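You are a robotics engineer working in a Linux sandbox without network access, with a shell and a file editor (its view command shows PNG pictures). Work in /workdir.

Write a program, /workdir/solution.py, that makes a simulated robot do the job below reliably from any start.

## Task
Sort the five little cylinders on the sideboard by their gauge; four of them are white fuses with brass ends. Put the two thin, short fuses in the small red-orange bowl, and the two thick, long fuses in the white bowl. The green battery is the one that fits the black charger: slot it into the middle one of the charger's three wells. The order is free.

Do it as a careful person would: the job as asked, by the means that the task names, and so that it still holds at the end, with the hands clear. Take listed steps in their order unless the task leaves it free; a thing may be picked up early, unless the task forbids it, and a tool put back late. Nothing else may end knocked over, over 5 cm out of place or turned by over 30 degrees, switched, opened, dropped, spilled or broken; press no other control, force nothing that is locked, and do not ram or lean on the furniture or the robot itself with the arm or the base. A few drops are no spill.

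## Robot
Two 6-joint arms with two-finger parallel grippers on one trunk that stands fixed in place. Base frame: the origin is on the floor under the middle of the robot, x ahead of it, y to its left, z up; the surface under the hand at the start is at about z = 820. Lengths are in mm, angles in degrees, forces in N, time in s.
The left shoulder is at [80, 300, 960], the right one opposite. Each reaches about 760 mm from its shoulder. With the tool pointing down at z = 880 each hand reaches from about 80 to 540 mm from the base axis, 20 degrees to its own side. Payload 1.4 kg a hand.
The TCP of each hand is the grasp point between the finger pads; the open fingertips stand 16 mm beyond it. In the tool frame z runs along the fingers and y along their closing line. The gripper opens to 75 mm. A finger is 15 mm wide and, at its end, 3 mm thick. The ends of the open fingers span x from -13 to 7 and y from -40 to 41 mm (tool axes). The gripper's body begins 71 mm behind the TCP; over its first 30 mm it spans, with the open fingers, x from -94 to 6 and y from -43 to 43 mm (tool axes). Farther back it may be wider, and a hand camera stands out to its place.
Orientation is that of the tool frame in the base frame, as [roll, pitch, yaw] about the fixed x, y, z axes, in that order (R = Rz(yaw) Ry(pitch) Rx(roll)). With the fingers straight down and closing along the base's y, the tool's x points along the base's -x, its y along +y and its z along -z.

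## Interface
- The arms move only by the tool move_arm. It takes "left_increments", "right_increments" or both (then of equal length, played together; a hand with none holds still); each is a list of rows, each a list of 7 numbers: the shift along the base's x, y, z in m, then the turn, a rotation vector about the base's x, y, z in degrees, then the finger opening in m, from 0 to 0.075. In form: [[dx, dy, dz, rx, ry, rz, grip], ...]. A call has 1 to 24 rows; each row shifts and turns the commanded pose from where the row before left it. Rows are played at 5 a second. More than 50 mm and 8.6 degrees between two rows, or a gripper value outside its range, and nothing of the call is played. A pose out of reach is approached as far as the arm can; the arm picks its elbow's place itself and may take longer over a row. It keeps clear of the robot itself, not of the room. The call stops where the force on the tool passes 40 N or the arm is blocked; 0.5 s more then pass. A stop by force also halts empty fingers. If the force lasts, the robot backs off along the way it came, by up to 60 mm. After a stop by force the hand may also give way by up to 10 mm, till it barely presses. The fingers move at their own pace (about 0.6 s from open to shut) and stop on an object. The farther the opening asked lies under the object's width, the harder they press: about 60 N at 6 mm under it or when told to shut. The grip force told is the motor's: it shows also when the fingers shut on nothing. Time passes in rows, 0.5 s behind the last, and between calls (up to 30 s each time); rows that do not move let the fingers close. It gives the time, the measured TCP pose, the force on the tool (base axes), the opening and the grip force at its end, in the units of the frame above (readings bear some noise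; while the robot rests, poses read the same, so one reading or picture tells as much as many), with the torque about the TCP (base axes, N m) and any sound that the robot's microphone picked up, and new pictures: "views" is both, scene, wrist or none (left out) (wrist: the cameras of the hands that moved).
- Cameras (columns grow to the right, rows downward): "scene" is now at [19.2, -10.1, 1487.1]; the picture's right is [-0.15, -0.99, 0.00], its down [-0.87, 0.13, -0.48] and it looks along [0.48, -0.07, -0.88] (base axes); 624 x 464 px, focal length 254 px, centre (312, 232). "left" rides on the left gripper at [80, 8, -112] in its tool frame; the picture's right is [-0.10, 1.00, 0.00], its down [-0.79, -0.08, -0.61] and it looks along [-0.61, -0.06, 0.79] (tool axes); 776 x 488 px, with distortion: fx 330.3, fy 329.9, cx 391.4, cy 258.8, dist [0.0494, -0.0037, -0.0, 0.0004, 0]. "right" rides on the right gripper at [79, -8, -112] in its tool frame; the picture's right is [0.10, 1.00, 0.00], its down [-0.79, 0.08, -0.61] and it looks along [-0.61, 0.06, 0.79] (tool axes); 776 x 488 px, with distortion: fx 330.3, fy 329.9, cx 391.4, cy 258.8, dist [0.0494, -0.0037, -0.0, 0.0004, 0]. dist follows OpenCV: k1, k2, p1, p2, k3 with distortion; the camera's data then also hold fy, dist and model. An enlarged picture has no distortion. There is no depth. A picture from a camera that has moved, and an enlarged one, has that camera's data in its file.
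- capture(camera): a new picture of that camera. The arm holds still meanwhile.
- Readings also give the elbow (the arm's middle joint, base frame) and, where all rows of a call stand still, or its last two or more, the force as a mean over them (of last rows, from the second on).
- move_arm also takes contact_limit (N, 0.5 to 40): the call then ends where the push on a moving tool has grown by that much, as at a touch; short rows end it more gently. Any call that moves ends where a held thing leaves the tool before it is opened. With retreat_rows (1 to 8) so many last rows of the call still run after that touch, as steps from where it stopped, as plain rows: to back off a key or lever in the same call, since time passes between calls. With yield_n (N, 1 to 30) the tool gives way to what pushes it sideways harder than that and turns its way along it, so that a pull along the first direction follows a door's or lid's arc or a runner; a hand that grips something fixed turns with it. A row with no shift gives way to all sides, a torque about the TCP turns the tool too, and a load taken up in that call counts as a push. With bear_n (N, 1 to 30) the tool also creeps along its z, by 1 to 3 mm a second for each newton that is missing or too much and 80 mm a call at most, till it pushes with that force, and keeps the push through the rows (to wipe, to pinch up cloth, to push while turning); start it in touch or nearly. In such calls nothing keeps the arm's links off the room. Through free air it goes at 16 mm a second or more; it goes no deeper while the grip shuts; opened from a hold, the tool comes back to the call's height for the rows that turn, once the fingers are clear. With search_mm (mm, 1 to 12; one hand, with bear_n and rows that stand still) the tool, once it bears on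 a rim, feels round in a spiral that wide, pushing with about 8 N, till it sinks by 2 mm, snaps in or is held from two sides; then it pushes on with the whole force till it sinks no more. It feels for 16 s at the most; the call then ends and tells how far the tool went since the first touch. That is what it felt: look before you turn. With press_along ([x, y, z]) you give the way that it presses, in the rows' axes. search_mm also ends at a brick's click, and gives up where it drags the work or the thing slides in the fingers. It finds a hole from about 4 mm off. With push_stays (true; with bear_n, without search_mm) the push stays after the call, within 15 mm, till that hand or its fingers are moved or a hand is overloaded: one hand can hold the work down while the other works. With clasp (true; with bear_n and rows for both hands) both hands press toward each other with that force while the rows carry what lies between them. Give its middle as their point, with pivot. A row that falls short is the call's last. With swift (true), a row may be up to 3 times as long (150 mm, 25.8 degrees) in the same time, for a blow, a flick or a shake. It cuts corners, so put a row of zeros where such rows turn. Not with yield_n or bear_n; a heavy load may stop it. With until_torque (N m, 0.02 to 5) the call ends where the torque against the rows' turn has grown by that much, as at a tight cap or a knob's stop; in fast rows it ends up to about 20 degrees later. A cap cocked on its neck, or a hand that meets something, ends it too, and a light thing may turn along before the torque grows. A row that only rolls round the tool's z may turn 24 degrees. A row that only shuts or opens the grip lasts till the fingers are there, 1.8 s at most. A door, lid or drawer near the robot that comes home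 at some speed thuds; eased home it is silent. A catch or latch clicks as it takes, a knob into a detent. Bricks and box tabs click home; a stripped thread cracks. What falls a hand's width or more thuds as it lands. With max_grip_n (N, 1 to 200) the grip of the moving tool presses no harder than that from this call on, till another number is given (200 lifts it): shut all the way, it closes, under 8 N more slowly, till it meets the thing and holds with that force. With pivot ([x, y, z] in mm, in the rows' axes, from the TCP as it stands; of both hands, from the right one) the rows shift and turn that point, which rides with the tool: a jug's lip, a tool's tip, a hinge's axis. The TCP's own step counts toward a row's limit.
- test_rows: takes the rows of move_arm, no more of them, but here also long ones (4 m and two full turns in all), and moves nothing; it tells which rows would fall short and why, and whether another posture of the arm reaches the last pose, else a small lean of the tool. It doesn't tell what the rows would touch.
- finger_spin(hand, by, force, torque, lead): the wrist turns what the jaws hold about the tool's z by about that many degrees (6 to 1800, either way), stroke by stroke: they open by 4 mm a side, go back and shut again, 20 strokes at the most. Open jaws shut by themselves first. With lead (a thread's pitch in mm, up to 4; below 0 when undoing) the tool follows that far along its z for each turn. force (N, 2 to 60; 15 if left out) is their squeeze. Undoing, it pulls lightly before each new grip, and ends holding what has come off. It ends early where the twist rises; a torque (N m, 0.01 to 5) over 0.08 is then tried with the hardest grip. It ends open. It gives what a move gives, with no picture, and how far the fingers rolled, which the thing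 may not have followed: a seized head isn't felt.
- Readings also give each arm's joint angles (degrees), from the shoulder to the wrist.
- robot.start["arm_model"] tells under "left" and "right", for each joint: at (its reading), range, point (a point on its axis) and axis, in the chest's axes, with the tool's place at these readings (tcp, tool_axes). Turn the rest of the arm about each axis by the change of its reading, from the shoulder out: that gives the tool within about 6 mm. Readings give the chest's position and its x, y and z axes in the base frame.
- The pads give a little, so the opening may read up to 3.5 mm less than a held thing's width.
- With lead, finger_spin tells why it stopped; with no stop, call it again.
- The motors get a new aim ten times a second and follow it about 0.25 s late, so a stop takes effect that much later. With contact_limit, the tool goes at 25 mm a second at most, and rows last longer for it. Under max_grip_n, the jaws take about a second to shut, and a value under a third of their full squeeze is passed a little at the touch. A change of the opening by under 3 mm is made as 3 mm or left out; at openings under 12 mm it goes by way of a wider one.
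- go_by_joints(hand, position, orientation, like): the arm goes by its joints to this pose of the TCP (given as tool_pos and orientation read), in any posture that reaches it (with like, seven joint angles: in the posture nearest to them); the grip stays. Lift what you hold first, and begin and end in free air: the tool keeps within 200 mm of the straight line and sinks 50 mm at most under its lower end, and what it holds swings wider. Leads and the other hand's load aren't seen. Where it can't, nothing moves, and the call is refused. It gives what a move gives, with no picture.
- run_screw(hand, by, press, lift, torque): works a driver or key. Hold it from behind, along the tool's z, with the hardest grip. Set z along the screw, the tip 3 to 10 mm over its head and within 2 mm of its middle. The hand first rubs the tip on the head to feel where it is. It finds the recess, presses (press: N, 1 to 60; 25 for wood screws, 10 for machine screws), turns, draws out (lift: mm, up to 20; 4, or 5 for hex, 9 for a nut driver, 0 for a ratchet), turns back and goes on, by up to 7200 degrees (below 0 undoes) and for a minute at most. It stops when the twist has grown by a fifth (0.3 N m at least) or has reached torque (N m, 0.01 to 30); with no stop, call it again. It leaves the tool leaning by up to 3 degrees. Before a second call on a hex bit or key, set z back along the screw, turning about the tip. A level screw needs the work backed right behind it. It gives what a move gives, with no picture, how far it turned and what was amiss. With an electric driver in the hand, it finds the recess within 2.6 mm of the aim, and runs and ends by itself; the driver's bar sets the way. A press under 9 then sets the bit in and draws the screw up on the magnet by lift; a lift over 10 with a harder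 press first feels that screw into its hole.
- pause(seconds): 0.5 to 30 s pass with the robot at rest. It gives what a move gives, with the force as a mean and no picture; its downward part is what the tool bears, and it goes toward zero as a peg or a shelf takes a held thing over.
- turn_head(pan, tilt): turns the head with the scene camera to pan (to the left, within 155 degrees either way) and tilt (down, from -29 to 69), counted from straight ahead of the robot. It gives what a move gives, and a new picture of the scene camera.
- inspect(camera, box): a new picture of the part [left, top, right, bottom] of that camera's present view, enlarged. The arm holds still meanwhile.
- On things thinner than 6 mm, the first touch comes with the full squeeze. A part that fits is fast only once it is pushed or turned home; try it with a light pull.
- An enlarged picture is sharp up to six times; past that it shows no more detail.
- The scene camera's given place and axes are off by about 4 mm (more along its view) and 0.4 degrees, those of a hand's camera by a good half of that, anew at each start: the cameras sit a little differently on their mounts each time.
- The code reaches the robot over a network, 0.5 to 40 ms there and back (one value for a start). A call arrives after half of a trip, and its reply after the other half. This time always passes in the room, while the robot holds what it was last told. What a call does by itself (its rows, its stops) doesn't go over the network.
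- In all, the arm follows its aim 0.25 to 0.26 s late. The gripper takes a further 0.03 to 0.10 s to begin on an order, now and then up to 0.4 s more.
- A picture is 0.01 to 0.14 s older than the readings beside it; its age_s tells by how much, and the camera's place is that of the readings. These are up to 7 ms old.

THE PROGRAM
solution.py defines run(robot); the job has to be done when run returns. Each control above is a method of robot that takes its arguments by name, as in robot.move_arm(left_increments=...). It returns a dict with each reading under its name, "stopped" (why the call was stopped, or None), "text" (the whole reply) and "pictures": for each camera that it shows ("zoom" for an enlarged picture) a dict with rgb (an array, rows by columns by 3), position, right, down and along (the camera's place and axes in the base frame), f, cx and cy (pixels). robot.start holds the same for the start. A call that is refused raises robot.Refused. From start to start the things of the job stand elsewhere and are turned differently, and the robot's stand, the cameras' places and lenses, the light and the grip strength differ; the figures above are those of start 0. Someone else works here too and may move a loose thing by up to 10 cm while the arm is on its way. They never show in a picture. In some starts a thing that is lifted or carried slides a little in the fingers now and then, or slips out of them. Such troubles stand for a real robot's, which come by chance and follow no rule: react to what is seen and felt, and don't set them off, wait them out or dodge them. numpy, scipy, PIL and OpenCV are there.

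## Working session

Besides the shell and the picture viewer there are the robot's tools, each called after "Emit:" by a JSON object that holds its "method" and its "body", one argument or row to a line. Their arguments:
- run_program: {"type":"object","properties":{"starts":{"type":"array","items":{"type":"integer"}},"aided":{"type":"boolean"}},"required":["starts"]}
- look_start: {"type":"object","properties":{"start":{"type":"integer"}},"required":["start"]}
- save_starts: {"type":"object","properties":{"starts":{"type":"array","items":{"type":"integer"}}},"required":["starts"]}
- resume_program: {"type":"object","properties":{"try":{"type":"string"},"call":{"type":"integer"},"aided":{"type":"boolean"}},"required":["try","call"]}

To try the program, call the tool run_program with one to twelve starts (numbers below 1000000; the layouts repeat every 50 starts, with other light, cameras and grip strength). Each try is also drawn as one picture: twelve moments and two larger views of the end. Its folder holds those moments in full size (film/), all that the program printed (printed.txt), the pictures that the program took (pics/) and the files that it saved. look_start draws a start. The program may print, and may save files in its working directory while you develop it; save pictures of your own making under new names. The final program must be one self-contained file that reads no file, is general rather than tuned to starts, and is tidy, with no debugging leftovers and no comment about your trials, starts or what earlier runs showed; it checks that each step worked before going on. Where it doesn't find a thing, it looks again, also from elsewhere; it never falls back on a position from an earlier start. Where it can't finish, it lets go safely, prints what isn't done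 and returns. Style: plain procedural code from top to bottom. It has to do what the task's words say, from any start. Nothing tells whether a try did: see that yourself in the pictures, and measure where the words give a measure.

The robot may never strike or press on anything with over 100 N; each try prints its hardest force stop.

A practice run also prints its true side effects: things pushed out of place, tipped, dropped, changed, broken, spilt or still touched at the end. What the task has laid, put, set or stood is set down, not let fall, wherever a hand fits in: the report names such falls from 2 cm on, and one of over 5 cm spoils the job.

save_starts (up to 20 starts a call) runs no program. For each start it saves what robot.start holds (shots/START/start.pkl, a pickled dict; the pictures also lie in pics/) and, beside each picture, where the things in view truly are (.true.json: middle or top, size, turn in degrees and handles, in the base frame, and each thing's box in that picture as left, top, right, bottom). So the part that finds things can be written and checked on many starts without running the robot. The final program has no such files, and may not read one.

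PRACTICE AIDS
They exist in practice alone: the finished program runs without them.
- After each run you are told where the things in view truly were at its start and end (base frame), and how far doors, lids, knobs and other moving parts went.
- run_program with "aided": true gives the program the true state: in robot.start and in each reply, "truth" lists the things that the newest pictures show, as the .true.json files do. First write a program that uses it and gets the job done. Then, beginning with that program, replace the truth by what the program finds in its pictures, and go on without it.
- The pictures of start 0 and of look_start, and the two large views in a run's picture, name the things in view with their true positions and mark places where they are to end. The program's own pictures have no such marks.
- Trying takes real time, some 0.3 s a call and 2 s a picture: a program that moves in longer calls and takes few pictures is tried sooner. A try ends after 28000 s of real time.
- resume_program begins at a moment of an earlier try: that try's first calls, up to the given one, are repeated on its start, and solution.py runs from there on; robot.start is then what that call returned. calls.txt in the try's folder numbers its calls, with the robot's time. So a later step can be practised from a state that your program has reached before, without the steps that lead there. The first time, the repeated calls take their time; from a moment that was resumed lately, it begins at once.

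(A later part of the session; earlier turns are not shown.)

```bash
cd /workdir && ls && wc -l src/* && cat mk.sh && cat src/a_head.py src/f_job.py
```

```text
bw.py
bw2.py
bz.py
bz0.pkl
bz1.pkl
cal.pkl
cal2.pkl
ch.py
chk.py
devtail.py
dv.py
exp2.py
exp3.py
exp4.py
exp5.py
exp6.py
hy.pkl
hy.py
hy2.py
hy3.py
hy4.py
ih.py
kin.py
l0.txt
l1.txt
lay.py
m.png
m0.png
m1.png
m11.png
m2.png
m8.png
mk.sh
mont.py
pics
pk.py
q.py
runs
sb.py
sb2.py
shots
solution.py
sp.py
src
src_008
src_011
ss.pkl
st.py
start0
t1.py
t2.py
t3.py
t4.py
tab.py
tv.py
vis.py
wd.py
  131 src/a_head.py
  350 src/b_vision.py
  104 src/c_arm.py
  291 src/d_plan.py
  369 src/e_move.py
  317 src/f_job.py
 1562 total
#!/bin/bash
cd /workdir
if [ "$1" = final ]; then cat src/[a-f]_*.py > solution.py; else cat src/[a-f]_*.py devtail.py $1 > solution.py; fi
python3 -c "import ast;ast.parse(open('solution.py').read())" && wc -l solution.py
"""Sort four fuses into two bowls and stand a battery in the middle well of a charger.

The head camera maps the sideboard. Each arm learns from its hand camera how its true pose
differs from its readings. Then one cylinder after the other is moved, with a fresh map before
each step. Lengths are in mm, angles in degrees.

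A thing is a dict with its kind, its place c and its direction a:
  thin, thick, battery   c is the middle, a the axis (of the battery: toward its plus end)
  red, white (bowls)     c is the middle of the foot
  charger                c is the mouth of the middle well, a points from its front to its back
"""
import cv2
import numpy as np
from scipy.ndimage import gaussian_filter1d, map_coordinates
from scipy.optimize import least_squares, minimize
from scipy.spatial.transform import Rotation

TABLE = 820.0
UP = np.array([0.0, 0.0, 1.0])
TUBES = {'thin': (7.0, 25.0), 'thick': (10.25, 38.0), 'battery': (7.0, 25.0)}  # radius, half length
CAPS = {'thin': 11.5, 'thick': 17.5}
SLEEVE = 22.0  # half the length of the battery's green stretch
BOWLS = {'red': (50.0, 43.0), 'white': (66.0, 65.0)}  # radius, height
KNEE = (0.81, 0.32)  # where a bowl's dish meets its wall, as parts of radius and height
GOAL = {'thin': 'red', 'thick': 'white', 'battery': 'charger'}
NAMES = {'thin': 'thin fuse', 'thick': 'thick fuse', 'battery': 'battery',
         'red': 'red bowl', 'white': 'white bowl', 'charger': 'charger'}
WANTED = {'thin': 2, 'thick': 2, 'battery': 1}
CHARGER_TOP = TABLE + 36
CHARGER_BOX = np.array([[-50.0, -55, -36], [30, 55, 0]])  # from the middle well's mouth
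SWITCH_BOX = np.array([[-42.0, -26, 2], [-34, -14, 12]])
WELL_HALF, WELL_PITCH, WELL_DEPTH = 9.0, 30.0, 24.0

SIDE = {'left': -1, 'right': 1}
DOWN = np.diag([-1.0, 1.0, -1.0])
UPPER_ARM, FOREARM, FOREARM_OFFSET, WRIST = 264.0, 245.0, 60.0, 74.0
TOOL = np.array([44.07, 0.0, 166.25])
JOINT_LOW = np.array([-140.0, -34, 20, -86, 8, -116])
JOINT_HIGH = np.array([140.0, 110, 140, 86, 172, 116])
# An arm's errors: six joint offsets, the shift of its base, the shift and turn of its camera.
ERROR_SPREAD = np.array([2.5] * 6 + [9.0] * 3 + [1.3] * 3 + [0.2] * 3)
# A finger's side view in the tool's x and z.
FINGER = np.array([[7.0, -71], [7, 16], [1, 16], [-13, 0], [-50, -38], [-94, -62], [-94, -71]])
PALM = np.array([[-94.0, -43, -101], [6, 43, -71]])
CAMERA = np.array([80.0, 0, -112])
CAMERA_BOX = np.array([[76.0, -21, -138], [102, 21, -112]])
CARRY_HEIGHT = TABLE + 85
TOUCH = 20.0  # N; the joints' friction alone can read as less than this
LEASH = 18.0  # how far the command may lead the soft arm


# ---------------------------------------------------------------- geometry

def unit(v):
    v = np.asarray(v, float)
    return v / np.maximum(np.linalg.norm(v, axis=-1, keepdims=True), 1e-9)


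def spin(vector):
    """The rotation matrices of rotation vectors."""
    return Rotation.from_rotvec(np.array(vector, float), degrees=True).as_matrix()


def spin_of(R):
    return Rotation.from_matrix(R).as_rotvec(degrees=True)


def about(axis, angle):
    """The rotations about the base axis 0, 1 or 2."""
    return spin(np.multiply.outer(angle, np.eye(3)[axis]))


def heading(angle):
    angle = np.radians(angle)
    return np.stack([np.cos(angle), np.sin(angle), 0 * angle], -1)


def bearing(v):
    return np.degrees(np.arctan2(v[..., 1], v[..., 0]))


def grid(*values):
    return [g.ravel().astype(float) for g in np.meshgrid(*values, indexing='ij')]


def soften(r, scale):
    """Residuals in which outliers count for little."""
    return np.sign(r) * scale * np.sqrt(np.log1p((r / scale) ** 2))


def thing(kind, c, a=UP):
    return {'kind': kind, 'c': np.array(c, float), 'a': unit(a)}


def shoulder(hand):
    return np.array([60.0, -300.0 * SIDE[hand], 960.0])


def tool_frame(azimuth, tilt, roll=0.0):
    """Fingers down, tilted outward along the azimuth, rolled about themselves."""
    return about(2, azimuth) @ about(1, -tilt) @ DOWN @ about(2, roll)


def forward(hand, q):
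    s = SIDE[hand]
    R = about(2, s * q[0])
    p = shoulder(hand) + R @ [20, 0, 0]
    for angle, link in zip(q[1:4], ([0, 0, UPPER_ARM], [-FOREARM_OFFSET, 0, FOREARM], [0, 0, WRIST])):
        R = R @ about(1, angle)
        p = p + R @ link
    R = R @ about(1, -180) @ about(0, -s * (q[4] - 90)) @ about(2, -s * q[5]) @ DOWN
    return p + R @ TOOL, R


def inverse(hand, p, R):
    """The joint angles for one or many poses; out of reach the elbow comes out straight."""
    s = SIDE[hand]
    w = p - R @ TOOL - shoulder(hand)
    azimuth = bearing(w)
    M = about(2, -azimuth) @ R @ DOWN
    total = np.arctan2(M[..., 0, 2], M[..., 2, 2]) + np.pi
    r = np.hypot(w[..., 0], w[..., 1]) - 20 - WRIST * np.sin(total)
    z = w[..., 2] - WRIST * np.cos(total)
    fore = np.hypot(FOREARM, FOREARM_OFFSET)
    bend = np.arccos(np.clip((r * r + z * z - UPPER_ARM ** 2 - fore ** 2) / (2 * UPPER_ARM * fore), -1, 1))
    lift = np.arctan2(r, z) - np.arctan2(fore * np.sin(bend), UPPER_ARM + fore * np.cos(bend))
    elbow = bend + np.arctan2(FOREARM_OFFSET, FOREARM)
    swing = np.pi / 2 + s * np.arcsin(np.clip(M[..., 1, 2], -1, 1))
    roll = -s * np.arctan2(M[..., 1, 0], M[..., 1, 1])
    return np.degrees(np.stack([s * np.radians(azimuth), lift, elbow, total - lift - elbow, swing, roll], -1))



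# ---------------------------------------------------------------- the job

def viewpoint(arm, point, p, R):
    """A place above the things, at or behind p, from where the hand's camera has the point well in view."""
    p = aloft(arm, p, R)
    while (point - p) @ R[:, 0] > 80 - 0.22 * ((point - p) @ R[:, 2] + 112):
        back = p - 10 * unit(R[:, 2] * [1, 1, 0])
        if slack(arm, back, R) < 3 or np.linalg.norm(back - point) > 230:
            break
        p = back
    return p


def pick(arm, plan, things):
    """Take a cylinder, aiming by two views of the hand's camera."""
    t, p, R = plan['thing'], plan['p'], plan['R']
    name = NAMES[t['kind']]
    arm['opening'] = plan['opening']
    travel(arm, viewpoint(arm, t['c'], p, R), R)
    for close in (False, True):
        view = look(arm)
        seen = find_standing(view, t, 20, things) if standing(t) else find_again(view, t, 8 if close else 20)
        if close and not standing(t):  # the view tells little along its line of sight
            sight, shift = unit(seen['c'] - view['p']), seen['c'] - t['c']
            seen['c'] = t['c'] + (shift - sight * (shift @ sight)) * [1, 1, 0]
        turn = about(2, 0.0 if standing(t) else bearing(seen['a']) - bearing(t['a']))
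        p, R, t = seen['c'] + turn @ (p - t['c']), turn @ R, seen
        if not close:
            travel(arm, aloft(arm, p, R), R)
            if all(sink(arm, p, R, [38]) > 55 for _ in range(2)):
                raise Trouble(f'something is in the way above the {name}')
    centre_over(arm, p, R, 1.5)
    sink(arm, p, R, [22])
    centre_over(arm, p, R, 1.5)
    feel = 0.0 if standing(t) else 3.5  # beside a lying cylinder the fingertips go on until they meet the table
    if touch_down(arm, p - feel * UP, R, 0.8) > 6.5 + feel:
        raise Trouble(f'the fingers do not get down to the {name}')
    set_jaws(arm, 0)
    place, axes = arm['origin'] = pose_of(arm)
    arm['held'] = gripped(t, place if standing(t) else np.r_[place[:2], p[2] - 1], axes)
    check_hold(arm)
    width = width_of(arm)
    rise(arm)
    if width_of(arm) < width - 0.5:
        raise Trouble(f'the {name} is slipping toward the fingertips')


def let_go(arm):
    held, arm['held'] = arm['held'], None
    set_jaws(arm, max(release_opening(held), width_of(arm) + 9))
    rise(arm)


def set_down(arm, p, R, leeway):
    """Lower what is held to its place and let go, provided it got that low."""
    travel(arm, aloft(arm, p, R), R)
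    centre_over(arm, p, R, 2.5)
    sink(arm, p, R, [30])
    if touch_down(arm, p, R, 1.5) > leeway:
        raise Trouble(f"the {NAMES[arm['held']['kind']]} meets something on its way down")
    let_go(arm)


def hover_over_goal(arm, things):
    """Carry what is held above its goal, following the goal if that has been moved; gives the view and the map."""
    for _ in range(4):
        goal = first(things, GOAL[arm['held']['kind']])
        put = put_in_goal(arm, arm['held'], things)
        if put is None:
            raise Trouble(f"the {NAMES[goal['kind']]} is out of reach")
        travel(arm, aloft(arm, put['p'], put['R']), put['R'])
        view = look(arm)
        hide(view, surface_points(find_in_hand(arm, view)))
        if goal['kind'] not in BOWLS:
            return view, things
        try:
            seen = find_again(view, goal, 20)
        except Trouble:
            view = look_down(arm, goal['c'])
            hide(view, surface_points(in_base(arm['held'], *pose_of(arm))))
            seen = find_again(view, goal, 120)
        shift = seen['c'] - goal['c']
        things = [dict(t, c=t['c'] + shift) if t is goal or t['kind'] in TUBES and within(t, goal) else t
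                  for t in things]
        if np.linalg.norm(shift) < 20:
            return view, things
    raise Trouble(f"the {NAMES[goal['kind']]} is not seen in a steady place")


def bring_to_bowl(arm, things):
    """Lay the held fuse into its bowl; gives the bowl and, measured from it, what should now lie there."""
    view, things = hover_over_goal(arm, things)
    bowl = first(things, GOAL[arm['held']['kind']])
    inside = max([t for t in things if t['kind'] in TUBES and within(t, bowl)], tubes_in(view, bowl), key=len)
    put = put_in_goal(arm, arm['held'], [bowl] + inside + [t for t in things if not within(t, bowl)])
    if put is None:
        raise Trouble(f"there is no room in the {NAMES[bowl['kind']]}")
    set_down(arm, put['p'], put['R'], 15)
    return bowl, [dict(t, c=t['c'] - bowl['c']) for t in inside + [put['thing']]]


def bring_to_table(arm, spot, yaw, things):
    put = put_on_table(arm, arm['held'], spot, yaw, things)
    if put:
        travel(arm, aloft(arm, put['p'], put['R']), put['R'])
        find_in_hand(arm, look(arm))
        put = put_on_table(arm, arm['held'], spot, yaw, things)
    if put is None:
        raise Trouble('the free place on the table is out of reach')
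    set_down(arm, put['p'], put['R'], 8)


def sight_battery(arm, helper, charger, held, span):
    """Measure the battery against the wells from both hands; gives where it seems to sit in the tool's axes."""
    p, R = pose_of(arm)
    battery = in_base(held, p, R)
    views = []
    for one in (arm, helper):
        view = look_closely(one, look(one), charger['c'] + 18 * UP, 62)
        unmasked = view['whole'] if one is arm else view['clear'].copy()
        hide(view, surface_points(battery))
        start = np.r_[charger['c'] - search(view, charger, level_shifts(18, 1.5))['c'], 0, 0, 0]
        view, _ = aim_finely(view, [charger], charger['c'], np.repeat([4.0, 0.5], 3), (4, 2, 1), start)
        if likeness(view, charger)[0] < (0.2 if one is arm else 0.6):
            raise Trouble('the charger is not where it was')
        views.append(dict(view, clear=unmasked))
    shifts = np.column_stack(grid(*(np.arange(-reach, reach + 0.1, 1.5) for reach in (span, span, span / 2))))
    battery['c'] += shifts[np.argmax(np.prod([likeness(view, battery, shifts) for view in views], 0))]
    battery = refine(views, battery, (4, 4, 4, 2, 6, 2), (3, 2, 1, 0.7), R)
    if min(likeness(view, battery)[0] for view in views) < 0.3:
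        raise Trouble('the battery is not seen over the well')
    return in_tool(battery, p, R)


def over_well(held, charger, closing):
    """The pose that holds the battery upright with its foot in the middle well's mouth."""
    return tool_poses(held['c'], held['a'], charger['c'] + 25 * UP, UP, closing)


def feed_in(arm, p, R, depth):
    """Feed the battery from the pose p down into the well, keeping it centred; tells how deep it got."""
    for _ in range(30):
        offset = pose_of(arm)[0] - p
        if offset[2] < 1 - depth or pressing(arm):
            break
        astray = np.hypot(*offset[:2]) > 1.0 and -1 < offset[2] < 4
        step = 0.0 if astray else 3.0 if offset[2] > -4 else 7.0
        if not step_to(arm, p + max(offset[2] - step, -depth) * UP, R, contact_limit=TOUCH):
            break
    return p[2] - pose_of(arm)[0][2]


def bring_to_charger(arm, helper, things):
    _, things = hover_over_goal(arm, things)
    charger = first(things, 'charger')
    R = pose_of(arm)[1]
    closing = unit(R[:, 1] * [1, 1, 0])
    outward = bearing(R[:, 2]) - 60 * SIDE[arm['hand']]
    R = tool_frame(outward, 28.0)
    helper['opening'] = 75.0
    travel(helper, lifted(helper, charger['c'] - 170 * heading(outward), R, 125), R)
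    held = arm['held']
    for _ in range(3):
        for height, span in ((24, 15), (11, 6)):
            p, R = over_well(held, charger, closing)
            sink(arm, p, R, [height + 10, height])
            centre_over(arm, p, R, 1.0)
            held = sight_battery(arm, helper, charger, held, span)
        put = put_in_goal(arm, arm['held'], things)
        if put is None:
            raise Trouble('the battery has slid too far in the fingers')
        p, R = over_well(held, charger, closing)
        centre_over(arm, p, R, 0.7)
        if feed_in(arm, p, R, charger['c'][2] + 25 - put['thing']['c'][2]) > 11:
            let_go(arm)
            return
        rise(arm)
        find_in_hand(arm, look(arm))
    raise Trouble('the battery does not go into the well')


def choose(arms, loose, things, views):
    """The handiest next step: straight to the goal, by way of a free spot, or so with twisted jaws."""
    def cost(plan):
        return plan['cost'] - 4 * (plan['thing']['kind'] == 'battery')

    loose = [t for t in loose if first(things, GOAL[t['kind']]) and not t.get('unclear')]
    plans = [plan for plan in (direct_plan(arms, t, things) for t in loose) if plan]
    for twists, fair in (((0,), 9), ((-45, -30, -15, 15, 30, 45), 25)):
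        if min(map(cost, plans), default=np.inf) > fair:
            relays = (relay_plan(arms, t, things, free_spots(views, things, t), twists) for t in loose)
            plans += [plan for plan in relays if plan]
    return min(plans, key=cost, default=None)


def nearest(arms, point):
    """The arm for looking at a point, with the other one out of its way."""
    near, far = sorted(arms, key=lambda arm: np.linalg.norm(point - shoulder(arm['hand'])))
    park(far)
    return near


def carry_out(arms, plan, things, contents):
    arm, helper = sorted(arms, key=lambda arm: arm['hand'] != plan['hand'])
    t = plan['thing']
    park(helper)
    pick(arm, plan, things)
    for bowl in things:
        if bowl['kind'] in BOWLS:
            contents[bowl['kind']] = [u for u in contents[bowl['kind']] if not overlap(dict(u, c=u['c'] + bowl['c']), t)]
    things = [u for u in things if u is not t]
    if plan['relay']:
        bring_to_table(arm, *plan['relay'], things)
    elif t['kind'] == 'battery':
        bring_to_charger(arm, helper, things)
    else:
        bowl, laid = bring_to_bowl(arm, things)
        contents[bowl['kind']] = laid
        seen = look_into(nearest(arms, bowl['c']), bowl)
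        if len(seen) >= len(laid) or not first(seen, t['kind']):  # else one fuse hides the other
            contents[bowl['kind']] = seen


def with_contents(things, contents):
    return things + [dict(t, c=t['c'] + bowl['c']) for bowl in things if bowl['kind'] in BOWLS
                     for t in contents[bowl['kind']]]


def at_goal(t, things):
    goal = first(things, GOAL[t['kind']])
    return goal is not None and within(t, goal) and (t['kind'] != 'battery' or t.get('in_well', False))


def left_to_do(things):
    """The cylinders that are not at their goals, and the kinds that are not seen to be all at theirs."""
    tubes = [t for t in things if t['kind'] in TUBES]
    loose = [t for t in tubes if not at_goal(t, things)]
    done = [t['kind'] for t in tubes if at_goal(t, things)]
    return loose, [kind for kind in WANTED if done.count(kind) < WANTED[kind] or first(loose, kind)]


def stuck(things):
    """Whether work is left while no cylinder is known together with its goal."""
    loose, short = left_to_do(things)
    return bool(short) and not any(first(things, GOAL[t['kind']]) for t in loose)


def take_stock(robot, head, arms, contents):
    """Map the table; for what is missing look more widely, then into the bowls, then from the hands."""
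    things, views = survey(robot, head, False)
    if not all(first(things, goal) for goal in GOAL.values()) or stuck(with_contents(things, contents)):
        things, views = survey(robot, head, True)
    for arm in arms:
        if not arm['calibrated']:
            calibrate(arm, things)
            park(arm)
    for bowl in things:
        if bowl['kind'] in BOWLS and stuck(with_contents(things, contents)):
            contents[bowl['kind']] = look_into(nearest(arms, bowl['c']), bowl)
    for y, x in zip(*grid((300, 100, -100, -300), (470, 640))):
        if stuck(with_contents(things, contents)):
            point = np.array([x, y, TABLE])
            view = look_down(nearest(arms, point), point)
            things = merge(things + [dict(t, score=t['score'] - 1) for t in outside_bowls(view, find_all(view), things)])
    things = with_contents(things, contents)
    battery = first(things, 'battery')
    mishandled = any(plan['thing']['kind'] == 'battery' for arm in arms for plan in arm['failed'])
    if battery and not battery.get('in_well') and (mishandled or not standing(battery)):
        battery.update(examine(nearest(arms, battery['c']), battery))
    return things, views


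def clear_away(arms):
    """Put back whatever is still held and take both hands off the table."""
    for arm in sorted(arms, key=lambda arm: arm['held'] is not None):
        if arm['held']:
            set_down(arm, *arm['origin'], np.inf)
        park(arm)


def run(robot):
    arms = [{'robot': robot, 'hand': hand, 'reply': robot.start, 'command': reading(robot.start, hand)[:2],
             'error': np.zeros(15), 'calibrated': False, 'opening': 75.0, 'held': None, 'failed': []} for hand in SIDE]
    head = view_of(robot.turn_head(pan=0, tilt=52)['pictures']['scene'])
    contents = {kind: [] for kind in BOWLS}
    short, setbacks, idle = list(WANTED), 0, 0
    for _ in range(30):
        plan = None
        try:
            clear_away(arms)
            things, views = take_stock(robot, head, arms, contents)
            loose, short = left_to_do(things)
            if not short or setbacks >= 12:
                break
            plan = choose(arms, loose, things, views)
            idle = 0 if plan else idle + 1
            if idle == 2:
                break
            if plan:
                carry_out(arms, plan, things, contents)
        except (Trouble, robot.Refused) as trouble:
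            print(f'Setback: {trouble}.')
            setbacks += 1
            for arm in arms:
                arm['command'] = reading(arm['reply'], arm['hand'])[:2]
                if plan and plan['hand'] == arm['hand']:
                    arm['failed'].append(plan)
    try:
        clear_away(arms)
    except (Trouble, robot.Refused) as trouble:
        print(f'The hands are not clear: {trouble}.')
    for kind in short:
        print(f'Not done: not every {NAMES[kind]} is seen in the {NAMES[GOAL[kind]]}.')
    if not short:
        print('Done: the fuses are in their bowls and the battery is in the middle well.')
```

```bash
cd /workdir && cat src/e_move.py src/c_arm.py devtail.py
```

```text
# ---------------------------------------------------------------- moving

class Trouble(Exception):
    """A step cannot go on as planned."""


def order(arm, rows, **options):
    reply = arm['robot'].move_arm(**{arm['hand'] + '_increments': rows}, **options)
    arm['reply'] = reply
    return reply


def pose_of(arm):
    return true_pose(arm['hand'], arm['error'], reading(arm['reply'], arm['hand']))


def width_of(arm):
    return arm['reply'][arm['hand'] + '_gripper_width']


def check_hold(arm):
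    if arm['held'] and width_of(arm) < 2 * TUBES[arm['held']['kind']][0] - 5.5:
        name, arm['held'] = NAMES[arm['held']['kind']], None
        raise Trouble(f'the {name} is not in the fingers')


def play(arm, poses, pace=22.0, **options):
    """Lead the commanded pose through poses; tells whether it got to their end."""
    rows = []
    p0, R0 = arm['command']
    for p, R in poses:
        turn = spin_of(R @ R0.T)
        count = int(max(np.linalg.norm(p - p0) / pace, np.linalg.norm(turn) / 6)) + 1
        rows += [[*((p - p0) / count / 1000).tolist(), *(turn / count).tolist(), arm['opening'] / 1000]] * count
        p0, R0 = p, R
    arm['command'] = p0, R0
    for start in range(0, len(rows), 24):
        reply = order(arm, rows[start:start + 24], **options)
        if reply['stopped'] or 'out of reach' in reply['text']:
            arm['command'] = reading(reply, arm['hand'])[:2]
            check_hold(arm)
            return False
    check_hold(arm)
    return True


def set_jaws(arm, opening):
    arm['opening'] = float(opening)
    order(arm, [[0.0] * 6 + [opening / 1000]] * 3)


def as_read(arm, p, R):
    return forward(arm['hand'], joints_for(arm, p, R))


def step_to(arm, p, R, via=(), **options):
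    """Move to a true pose, making up for how far the soft joints now trail their command."""
    (p0, R0), (p1, R1, _) = arm['command'], reading(arm['reply'], arm['hand'])
    lead, twist = p0 - p1, spin_of(R0 @ R1.T)
    lead *= min(1, LEASH / (np.linalg.norm(lead) + 1e-6))
    twist *= min(1, 4 / (np.linalg.norm(twist) + 1e-6))
    poses = [as_read(arm, point, R) for point in (*via, p)]
    return play(arm, [(point + lead, spin(twist) @ axes) for point, axes in poses], **options)


def lowest(arm, R):
    """How far the gripper and what it holds reach under the TCP."""
    points = gripper_points(75)
    if arm['held']:
        points = np.vstack([points, surface_points(arm['held'])])
    return -(points @ R[2]).min()


def lifted(arm, p, R, rise):
    """The point so much higher, drawn toward the shoulder as far as the arm's reach asks."""
    options = p + rise * UP + np.outer(np.arange(0, 150, 3), unit((shoulder(arm['hand']) - p) * [1, 1, 0]))
    return options[np.argmax(slack(arm, options, R) > 2)]


def aloft(arm, p, R):
    return lifted(arm, p, R, max(CARRY_HEIGHT + lowest(arm, R) - p[2], 0))


def rise(arm):
    """Go straight up until the hand is above everything on the table."""
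    p, R = pose_of(arm)
    height = CARRY_HEIGHT + lowest(arm, R) - p[2]
    if height > 8:
        way = [lifted(arm, p, R, h) for h in np.linspace(0, height + 6, int(height / 12) + 2)[1:]]
        step_to(arm, way[-1], R, way[:-1], pace=14.0)


def travel(arm, p, R):
    """Go to a true pose above the things, joint by joint, without dipping on the way."""
    hand = arm['hand']
    for _ in range(3):
        rise(arm)
        start, end = inverse(hand, *arm['command']), joints_for(arm, p, R)
        count = int(max(np.linalg.norm(p - pose_of(arm)[0]) / 17, np.abs(end - start).max() / 4.5)) + 1
        poses = []
        for q in np.linspace(start, end, count + 1)[1:]:
            point, axes = forward(hand, q + arm['error'][:6])
            poses.append(as_read(arm, aloft(arm, point + arm['error'][6:9], axes), axes))
        if play(arm, poses):
            return
    raise Trouble(f'the {hand} arm does not get to its place')


def park(arm):
    """Take an empty hand out of the head camera's view."""
    p, R = np.array([230.0, -400.0 * SIDE[arm['hand']], 1000.0]), tool_frame(-20.0 * SIDE[arm['hand']], 10.0)
    if np.linalg.norm(pose_of(arm)[0] - p) > 40:
        rise(arm)
        arm['opening'] = 75.0
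        travel(arm, p, R)
        arm['command'] = reading(arm['reply'], arm['hand'])[:2]


def sink(arm, p, R, heights):
    """Come down toward a pose in stages; tells how far above it the hand has come to rest."""
    for height in heights:
        above = pose_of(arm)[0][2] - p[2]
        via = [lifted(arm, p, R, h) for h in np.arange(above - 15, height + 5, -15)]
        if not step_to(arm, lifted(arm, p, R, height), R, via, contact_limit=TOUCH):
            break
    return pose_of(arm)[0][2] - p[2]


def pressing(arm):
    """Whether the hand stays behind a command that leads it downward by more than friction explains."""
    return reading(arm['reply'], arm['hand'])[0][2] - arm['command'][0][2] > LEASH - 1


def touch_down(arm, p, R, tolerance):
    """Come down the last stretch to a pose, or until something bears the hand; tells how far off it is."""
    sink(arm, p, R, [8])
    arrivals = 0
    for _ in range(5):
        if pressing(arm) or arm['reply']['stopped'] or arrivals >= 2:
            break
        if sink(arm, p, R, [0]) < tolerance:
            arrivals += 2 if np.linalg.norm((pose_of(arm)[0] - p)[:2]) < 2 else 1
    offset = pose_of(arm)[0] - p
    return max(offset[2], 0.6 * np.hypot(*offset[:2]))


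def centre_over(arm, p, R, tolerance):
    """Correct the hand sideways, at its present height, until it stands as nearly over p as it reaches."""
    for _ in range(5):
        now = pose_of(arm)[0]
        target = lifted(arm, p, R, now[2] - p[2])
        if np.linalg.norm((now - p)[:2]) < np.linalg.norm((target - p)[:2]) + tolerance:
            break
        step_to(arm, target, R)


# ---------------------------------------------------------------- looking

def look(arm):
    reply = order(arm, [[0.0] * 6 + [arm['opening'] / 1000]] * 2, views='wrist')
    check_hold(arm)
    return hand_view(reply['pictures'][arm['hand']], reply, arm['hand'], arm['error'])


def box_around(view, point, half_width):
    height, width = view['rgb'].shape[:2]
    half = max(half_width * view['f'] / ((point - view['p']) @ view['R'][:, 2]), width / 12)
    half = np.minimum([half, half * height / width], [width / 2, height / 2])
    middle = np.clip(project(view, point), half, [width, height] - half)
    return [int(x) for x in (*(middle - half), *(middle + half))]


def look_closely(arm, view, point, half_width):
    """An enlarged part of a hand's view."""
    reply = arm['robot'].inspect(camera=arm['hand'], box=box_around(view, point, half_width))
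    return hand_view(reply['pictures']['zoom'], arm['reply'], arm['hand'], arm['error'])


def find_all(view):
    return find_fuses(view) + find_battery(view) + find_bowls(view) + find_charger(view)


def merge(found):
    things = []
    for t in sorted(found, key=lambda t: -t['score']):
        twin = any(overlap(t, u) or t['kind'] == u['kind'] == 'battery' for u in things)
        if not twin:
            things.append(t)
    return things


def outside_bowls(view, found, things):
    """Those of the found things that are not cylinders seen through the mouth of a bowl."""
    def through_mouth(t, bowl):
        radius, height = BOWLS[bowl['kind']]
        crossing = on_plane(view, project(view, t['c']), TABLE + height)
        return np.linalg.norm((crossing - bowl['c'])[:2]) < radius

    bowls = [t for t in things if t['kind'] in BOWLS]
    return [t for t in found if t['kind'] not in TUBES or not any(through_mouth(t, bowl) for bowl in bowls)]


def on_charger(view, t, charger):
    """A lying cylinder that is seen against the charger's top lies on it, not on the table."""
    if t['kind'] not in TUBES or standing(t):
        return t
    c = on_plane(view, project(view, t['c']), CHARGER_TOP + TUBES[t['kind']][0])
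    return dict(t, c=c) if distance(c - 12 * UP, charger) < 0 else t


def survey(robot, head, wide):
    """Map the table from enlarged parts of the head camera's view; gives the things and the views."""
    parts = [(530, y, 255) for y in (290, -15, -320)]
    if wide:
        parts += [(x, y, 200) for x in (440, 700) for y in (420, 140, -140, -420)]
    views = [view_of(robot.inspect(camera='scene', box=box_around(head, np.array([x, y, TABLE]), half))
                     ['pictures']['zoom']) for x, y, half in parts]
    found = [t for view in views for t in find_all(view)]
    found = outside_bowls(head, found, merge(found))
    charger = first(merge(found), 'charger')
    if charger:
        found = [on_charger(head, t, charger) for t in found]
        wells = [dict(thing('battery', charger['c'] + UP + y * np.cross(UP, charger['a'])), in_well=True)
                 for y in (0, -WELL_PITCH, WELL_PITCH)]
        wells = [search(view, t, level_shifts(3, 1)) for t in wells for view in views]
        found += [dict(t, score=t['score'] + 1) for t in wells if t['score'] > 0.6]
    return merge(found), views


def free_spots(views, things, leaving):
    """Bare places on the table between the arms, the handiest first."""
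    x, y = np.meshgrid(np.arange(280.0, 720, 2), np.arange(-260.0, 260, 2), indexing='ij')
    P = np.stack([x, y, 0 * x + TABLE], -1)
    view = views[1]
    shade = np.log(cv2.GaussianBlur(view['rgb'].astype(np.float32), (0, 0), 1.2) + 20)
    shade = np.stack([sample(shade[..., k], project(view, P)) for k in range(3)], -1)
    busy = (np.hypot(*np.gradient(shade, axis=(0, 1))).max(-1) > 0.06) | ~visible(view, P)
    busy &= distance(P + 7 * UP, leaving) > (28 if standing(leaving) else 14)
    _, labels = cv2.connectedComponents(1 - cv2.dilate(busy.astype(np.uint8), np.ones((3, 3), np.uint8)))
    around = labels[(np.abs(np.min([distance(P, t) for t in things], 0) - 25) < 10) & (labels > 0)]
    bare = np.pad(labels == np.argmax(np.bincount(around, minlength=2)), 1)
    room = 2 * cv2.distanceTransform(bare.astype(np.uint8), cv2.DIST_L2, 5)[1:-1, 1:-1]
    for t in things:
        if t is not leaving:
            room = np.minimum(room, distance(P + 7 * UP, t) - 5)
    reach = np.maximum(*(np.linalg.norm((P - shoulder(hand))[..., :2], axis=-1) for hand in SIDE))
    merit = np.where(room > 30, np.minimum(room, 58) - 0.2 * np.maximum(reach, 460), -np.inf)
    spots = []
    while np.isfinite(merit.max()) and len(spots) < 6:
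        spots.append(P.reshape(-1, 3)[np.argmax(merit)])
        merit[np.linalg.norm(P - spots[-1], axis=-1) < 35] = -np.inf
    return spots


def calibrate(arm, things):
    """Learn the arm's errors from views of the mapped things in varied postures."""
    hand = arm['hand']
    middle = np.mean([t['c'] for t in things if t['kind'] not in BOWLS] or [[550, 0, TABLE]], 0)
    outward = bearing(middle - shoulder(hand))
    span = np.linalg.norm((middle - shoulder(hand))[:2])
    sightings = []
    for short, swing, tilt, roll in ((70, 0, 12, 0), (40, 0, 12, 75), (80, 30, 25, 0), (110, 0, 45, 0),
                                     (80, -30, 25, 0), (40, 0, 12, -75), (-10, 0, 32, 0),
                                     (120, 0, 10, 40), (120, 0, 10, -40), (160, 0, 25, 0)):
        if len(sightings) < 7:
            p = shoulder(hand) + max(span - short, 340) * heading(outward)
            R = tool_frame(outward + swing, tilt, roll)
            travel(arm, lifted(arm, p, R, 0), R)
            seen = sighting(look(arm), things)
            if seen:
                sightings.append(seen)
                arm['error'], _ = fit_error(hand, arm['error'], sightings)
    if len(sightings) < 4:
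        raise Trouble(f'the {hand} camera does not see the mapped things')
    misfits = fit_error(hand, arm['error'], sightings)[1]
    sightings = [seen for seen, m in zip(sightings, misfits) if m < max(1.3, np.median(misfits) * 1.5)]
    arm['error'], _ = fit_error(hand, arm['error'], sightings)
    arm['calibrated'] = True


def find_again(view, t, span):
    """A mapped thing as a hand's camera sees it close by, within span of where it was."""
    turns = (0,) if t['kind'] in BOWLS else range(-12, 13, 4)
    guess = search(view, t, level_shifts(span, min(span / 8, 3)), turns)
    fitted = refine([view], guess, (5, 5, 1.5, 0.1, 0.1, 5))
    seen = fitted if fitted['score'] > guess['score'] - 0.15 else guess
    if seen['score'] < 0.45:
        raise Trouble(f"the {NAMES[t['kind']]} is not where it was")
    return seen


def find_standing(view, battery, span, things):
    """The standing battery from its side, where only its size in the picture tells how far away it is."""
    for t in things:
        if t['kind'] in CAPS and 0 < (t['c'] - view['p']) @ view['R'][:, 2] < (battery['c'] - view['p']) @ view['R'][:, 2]:
            hide(view, surface_points(t))
    steps = np.arange(-90, 91, 2.5)
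    shifts = np.column_stack(grid(steps, steps, np.arange(-6, 6.1, 1.5)))
    merit = likeness(view, battery, shifts) - 0.005 * np.minimum(np.linalg.norm(shifts, axis=1), 15)
    guess = refine([view], dict(battery, c=battery['c'] + shifts[np.argmax(merit)]), (6, 6, 5, 0.1, 0.1, 0.1))
    if guess['score'] < 0.6 or np.linalg.norm(guess['c'] - battery['c']) > span:
        raise Trouble('the battery is not where it was')
    return guess


def find_in_hand(arm, view):
    """Where the held cylinder is; if it has clearly slid in the fingers, that is noted."""
    p, R = pose_of(arm)
    view = dict(view, clear=view['whole'])
    held = in_base(arm['held'], p, R)
    shifts = np.outer(np.arange(-16, 16.1, 1), held['a'])
    guesses = [search(view, dict(held, a=spin(angle * R[:, 1]) @ held['a']), shifts + rise * np.cross(held['a'], R[:, 1]))
               for angle in (0, -8, 8, -16, 16) for rise in (0, -3, 3)]
    guess = max(guesses, key=lambda t: t['score'] - 0.2 * np.linalg.norm(t['a'] - held['a']))
    guess = refine([view], guess, (2, 1, 2, 1, 3, 1), axes=R)
    if guess['score'] < 0.45:
        return held
    if np.linalg.norm(guess['c'] - held['c']) > 8 or np.linalg.norm(guess['a'] - held['a']) > 0.1:
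        arm['held'] = in_tool(guess, p, R)
    return guess


def tubes_in(view, bowl):
    """The cylinders that a hand's view shows in a bowl."""
    radius, height = BOWLS[bowl['kind']]
    mouth = np.zeros_like(view['clear'])
    rim = project(view, bowl['c'] + height * UP + radius * heading(np.arange(0.0, 360, 10)))
    cv2.fillConvexPoly(mouth, cv2.convexHull(np.clip(rim, -5000, 5000).astype(np.int32)), 1)
    view = dict(view, clear=view['clear'] & mouth)
    found = find_fuses_in(view, bowl) + find_battery(view, TABLE + 8)
    return [t for t in merge(found) if within(t, bowl)]


def look_down(arm, point, swing=0):
    """Look at a point on the table from as steeply above as the arm's reach allows."""
    outward = bearing(point - shoulder(arm['hand'])) + swing
    for tilt in range(-10, 41, 5):
        R = tool_frame(outward, tilt)
        p = point + 240 * (UP - np.tan(np.radians(tilt + 22)) * heading(outward)) - R @ CAMERA
        if slack(arm, p, R) > 4:
            break
    arm['opening'] = 0.0 if arm['held'] else 75.0
    travel(arm, lifted(arm, p, R, 0), R)
    return look(arm)


def look_into(arm, bowl):
    """The cylinders in a bowl, measured from the bowl."""
    view = look_down(arm, bowl['c'])
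    bowl = find_again(view, bowl, 24)
    return [dict(t, c=t['c'] - bowl['c']) for t in tubes_in(view, bowl)]


def examine(arm, battery):
    """Tell from above whether the battery stands or lies, and find the plus end of a lying one."""
    floor = battery['c'][2] - (25 if standing(battery) else 7)
    for swing in (0, 35, -35):
        view = look_closely(arm, look_down(arm, battery['c'], swing), battery['c'], 60)
        seen = max(find_battery(view, floor), key=lambda t: t['score'], default=None)
        if seen and seen['score'] > 0.7 and not standing(seen):
            fitted = refine([view], seen, (5, 5, 5, 4, 4, 4))
            way = max((1, -1), key=lambda way: nub_contrast(view, fitted['c'], way * fitted['a']))
            return dict(seen, a=way * seen['a'])
        if standing(battery):
            return battery
        if seen and seen['score'] > 0.7:
            return seen
    return dict(battery, unclear=True)

# ---------------------------------------------------------------- the arms' true poses

def reading(reply, hand):
    R = Rotation.from_euler('xyz', reply[hand + '_orientation'], degrees=True).as_matrix()
    return np.array(reply[hand + '_tool_pos'], float), R, np.delete(np.array(reply[hand + '_joint angles'], float), 2)


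def true_pose(hand, error, read):
    p, R, q = read
    (p0, R0), (p1, R1) = forward(hand, q), forward(hand, q + error[:6])
    return p + p1 - p0 + error[6:9], R1 @ R0.T @ R


def camera_pose(hand, error, read, mount):
    p, R = true_pose(hand, error, read)
    return {'p': p + R @ (mount[0] + error[9:12]), 'R': R @ spin(error[12:]) @ mount[1]}


def finger_points(opening, side, profile=FINGER):
    """Points on the inner and the outer face of a finger, in the tool's axes."""
    x, z = profile.T
    thickness = np.interp(z, [-63, 0, 16], [25, 7, 3])
    return np.vstack([np.column_stack([x, side * (opening / 2 + 0 * z + y), z]) for y in (0, thickness)])


def hand_view(picture, reply, hand, error):
    """The view of a hand's camera at its true pose, with the fingers masked."""
    view = view_of(picture)
    read = reading(reply, hand)
    view.update(read=read, mount=(read[1].T @ (view['p'] - read[0]), read[1].T @ view['R']), whole=view['clear'].copy())
    opening = reply[hand + '_gripper_width']
    for part in (finger_points(opening, -1), finger_points(opening, 1), np.column_stack(grid(*PALM.T))):
        hide(view, read[0] + part @ read[1].T)
    view.update(camera_pose(hand, error, read, view['mount']))
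    return view


def nudged(view, x, pivot):
    turn = spin(x[3:])
    return dict(view, p=pivot + turn @ (view['p'] - pivot) + x[:3], R=turn @ view['R'])


def aim_roughly(view, things, pivot):
    """Turn and shift a view until the coloured spots of the map fall on those of its picture."""
    spots = {}
    for t in things:
        if t['kind'] in CAPS:
            cap = (TUBES[t['kind']][1] - CAPS[t['kind']] / 2) * t['a']
            spots.setdefault('brass', []).extend([t['c'] + cap, t['c'] - cap])
        elif t['kind'] == 'battery':
            spots['green'] = [t['c']]
        elif t['kind'] == 'charger':
            spots['red'] = [t['c'] + charger_axes(t) @ SWITCH_BOX.mean(0)]

    def cost(x):
        moved = nudged(view, x, pivot)
        hits = sum(sample(maps[name], project(moved, np.array(spots[name])), 1, 'constant').sum() for name in spots)
        return 1e-4 * x[:3] @ x[:3] + 1e-4 * x[3:] @ x[3:] - hits

    turns = np.arange(-7.5, 8, 2.5)
    starts = np.column_stack(grid([0], [0], [0], turns, turns, turns))
    for blur, keep in ((14, 4), (7, 1)):
        maps = {name: cv2.GaussianBlur(tint(view, name), (0, 0), blur)
                - cv2.GaussianBlur(tint(view, name), (0, 0), 2.5 * blur) for name in spots}
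        starts = [minimize(cost, x, method='Powell', options={'xtol': 0.05, 'ftol': 1e-3}).x
                  for x in sorted(starts, key=cost)[:keep]]
    return nudged(view, starts[0], pivot)


def aim_finely(view, things, pivot, spread, reaches, start=np.zeros(6)):
    """Turn and shift a view until the things' outlines lie on its edges; gives it with those edges."""
    things = [t for t in things if (t['c'] - view['p']) @ view['R'][:, 2] > 60]
    x, match = start / spread, None
    for reach in reaches if things else ():
        moved = nudged(view, x * spread, pivot)
        match = [np.vstack(column) for column in zip(*[edges(moved, t, reach) for t in things])]
        x = least_squares(lambda y: np.r_[y, 0.5 * misfit(nudged(view, y * spread, pivot), *match, reach / 2)],
                          x, ftol=1e-4).x
    return nudged(view, x * spread, pivot), match


def sighting(view, things):
    """The edges by which a hand's view is tied to the map, or None where it shows too little."""
    pivot = view['read'][0]
    view, _ = aim_finely(aim_roughly(view, things, pivot), things, pivot, np.repeat([5.0, 2.0], 3), (6, 4, 2))
    seen = [t for t in things if likeness(view, t)[0] > 0.5]
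    if len(seen) < 2:
        return None
    view, match = aim_finely(view, seen, pivot, np.repeat([5.0, 2.0], 3), (2, 1))
    return {key: view[key] for key in ('read', 'mount', 'f', 'centre')}, match


def fit_error(hand, error, sightings):
    """The arm's errors that best explain all its sightings, and each sighting's misfit in pixels."""
    def misfits(x, tolerance):
        return [misfit(dict(view, **camera_pose(hand, x * ERROR_SPREAD, view['read'], view['mount'])), *match, tolerance)
                for view, match in sightings]

    x = error / ERROR_SPREAD
    for tolerance in (20.0, 1.5):
        x = least_squares(lambda y: np.r_[y, 0.15 * np.concatenate(misfits(y, tolerance))], x, ftol=1e-5).x
    return x * ERROR_SPREAD, [np.median(np.abs(m)) for m in misfits(x, 20.0)]



# ==== development wrapper ====
import pickle as _pickle, traceback as _tb, time as _time
cv2.setNumThreads(1)
_run=run;_L={'calls':[],'notes':[],'out':None}
def _f(x,d=0):
    if isinstance(x,np.ndarray): return '['+' '.join('%.1f'%v if abs(v)>1 or x.size>3 else '%.2f'%v for v in x.ravel())+']' if x.size<=15 and x.shape!=(3,3) else '~'
    if isinstance(x,(float,np.floating)): return '%.2f'%x
    if isinstance(x,dict):
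        if 'kind' in x: return '<%s %s %s %s>'%(x['kind'],_f(x['c']),_f(x['a']),'%.2f'%x['score'] if 'score' in x else '')
        if 'error' in x: return x['hand']
        if 'rgb' in x: return 'view'
        return '{'+' '.join('%s=%s'%(k,_f(v)) for k,v in x.items() if k not in ('R',))+'}'
    if isinstance(x,(list,tuple)): return '('+' '.join(_f(v) for v in x)+')'
    return str(x)
def _say(*a):
    print('%3d'%len(_L['calls']),*[_f(x) for x in a],file=_L['out'],flush=True)
def _wrap(name,before=None,after=None):
    fn=globals().get(name)
    if fn is None: return
    def w(*a,**k):
        if before: _say('>'+name,*before(*a,**k))
        try: r=fn(*a,**k)
        except Trouble as e:
            if not hasattr(e,'said'): e.said=1;_say('!! TROUBLE in',name,str(e))
            raise
        if after:
            x=after(r,*a,**k)
            if len(x): _say(' '+name,*x)
        return r
    globals()[name]=w
def _err(arm,p,R):
    P,Q=pose_of(arm);return P-p,spin_of(Q@R.T)
def _lead(arm): return 'lead',arm['command'][0]-reading(arm['reply'],arm['hand'])[0],'F',np.array(arm['reply'][arm['hand']+'_force'])
def _keep(tag,*x): _L['notes'].append((len(_L['calls']),tag,x))
def _lite(v): return {k:(None if k in('rgb',) else {} if k=='tints' else cv2.imencode('.png',x)[1] if k in ('clear','whole') else x) for k,x in v.items()}
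def _arm(a): return {k:v for k,v in a.items() if k not in('robot','reply')}
_wrap('survey',None,lambda r,*a,**k:(_keep('survey',r[0]),r[0])[1:])
_wrap('calibrate',None,lambda r,arm,*a:(_keep('arm',_arm(arm)),arm['hand'],arm['error'])[1:])
_wrap('examine',None,lambda r,*a:(r,))
_wrap('choose',None,lambda r,*a:(r,))
_wrap('pick',None,lambda r,arm,*a:(arm['held'],width_of(arm)))
_wrap('fit_error',None,lambda r,h,e,s:(np.array(r[1]),) if len(s)>=6 else ())
_wrap('find_again',None,lambda r,v,t,*a,**k:(_keep('again',t,r,v['p'],v['R']),r,'d',r['c']-t['c'])[1:])
_wrap('find_standing',None,lambda r,v,t,*a,**k:(_keep('again',t,r,v['p'],v['R']),r,'d',r['c']-t['c'])[1:])
_wrap('find_in_hand',lambda arm,*a:(arm['held'],),lambda r,arm,*a:(_keep('inhand',r),arm['held'])[1:])
_wrap('tubes_in',None,lambda r,v,b:(_keep('tubes_in',b,r),[dict(t,c=t['c']-b['c']) for t in r])[1:])
_wrap('sink',None,lambda r,arm,p,R,h,*a,**k:(h,*_err(arm,p,R),*_lead(arm)))
_wrap('feed_in',None,lambda r,arm,p,R,d:(d,r,*_err(arm,p,R),*_lead(arm)))
_wrap('centre_over',None,lambda r,arm,p,R,*a:_err(arm,p,R))
_wrap('set_down',lambda arm,p,R,*a:(in_base(arm['held'],p,R),R[:,2]))
_wrap('sight_battery',None,lambda r,arm,h,ch,*a,**k:(lambda b:(_keep('battery',b,ch),b,'foot',b['c']-25*b['a']-ch['c'],r,arm['held'])[1:])(in_base(r,*pose_of(arm))))
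for _n in ('bring_to_bowl','bring_to_table','bring_to_charger','hover_over_goal','look_into','travel','play','look'): _wrap(_n)
class _Spy:
    def __init__(s,robot): s.r=robot;s.start=robot.start;s.Refused=robot.Refused
    def __getattr__(s,name):
        def call(**k):
            r=getattr(s.r,name)(**k)
            e={kk:v for kk,v in r.items() if kk!='pictures'}
            e['pictures']={c:{kk:v for kk,v in p.items() if kk!='rgb'} for c,p in r.get('pictures',{}).items()}
            _L['calls'].append((name,k,e))
            if r.get('stopped') or 'out of reach' in r.get('text',''):
                _say('  STOP',r.get('stopped'),[l[:200] for l in r['text'].split('\n') if 'out of reach' in l])
            snd=[l for l in r.get('text','').split('\n') if 'sound' in l or 'heard' in l]
            if snd: _say('  SOUND',snd)
            return r
        return call
def run(robot):
    _L['out']=open('out.txt','w');_L['calls'].clear();_L['notes'].clear();t0=_time.process_time()
    try: (globals().get('experiment') or _run)(_Spy(robot))
    except Exception: _say(_tb.format_exc());print('CRASH',_tb.format_exc()[-600:])
    _say('cpu',_time.process_time()-t0)
    _pickle.dump({'calls':_L['calls'],'notes':_L['notes']},open('log.pkl','wb'))
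```

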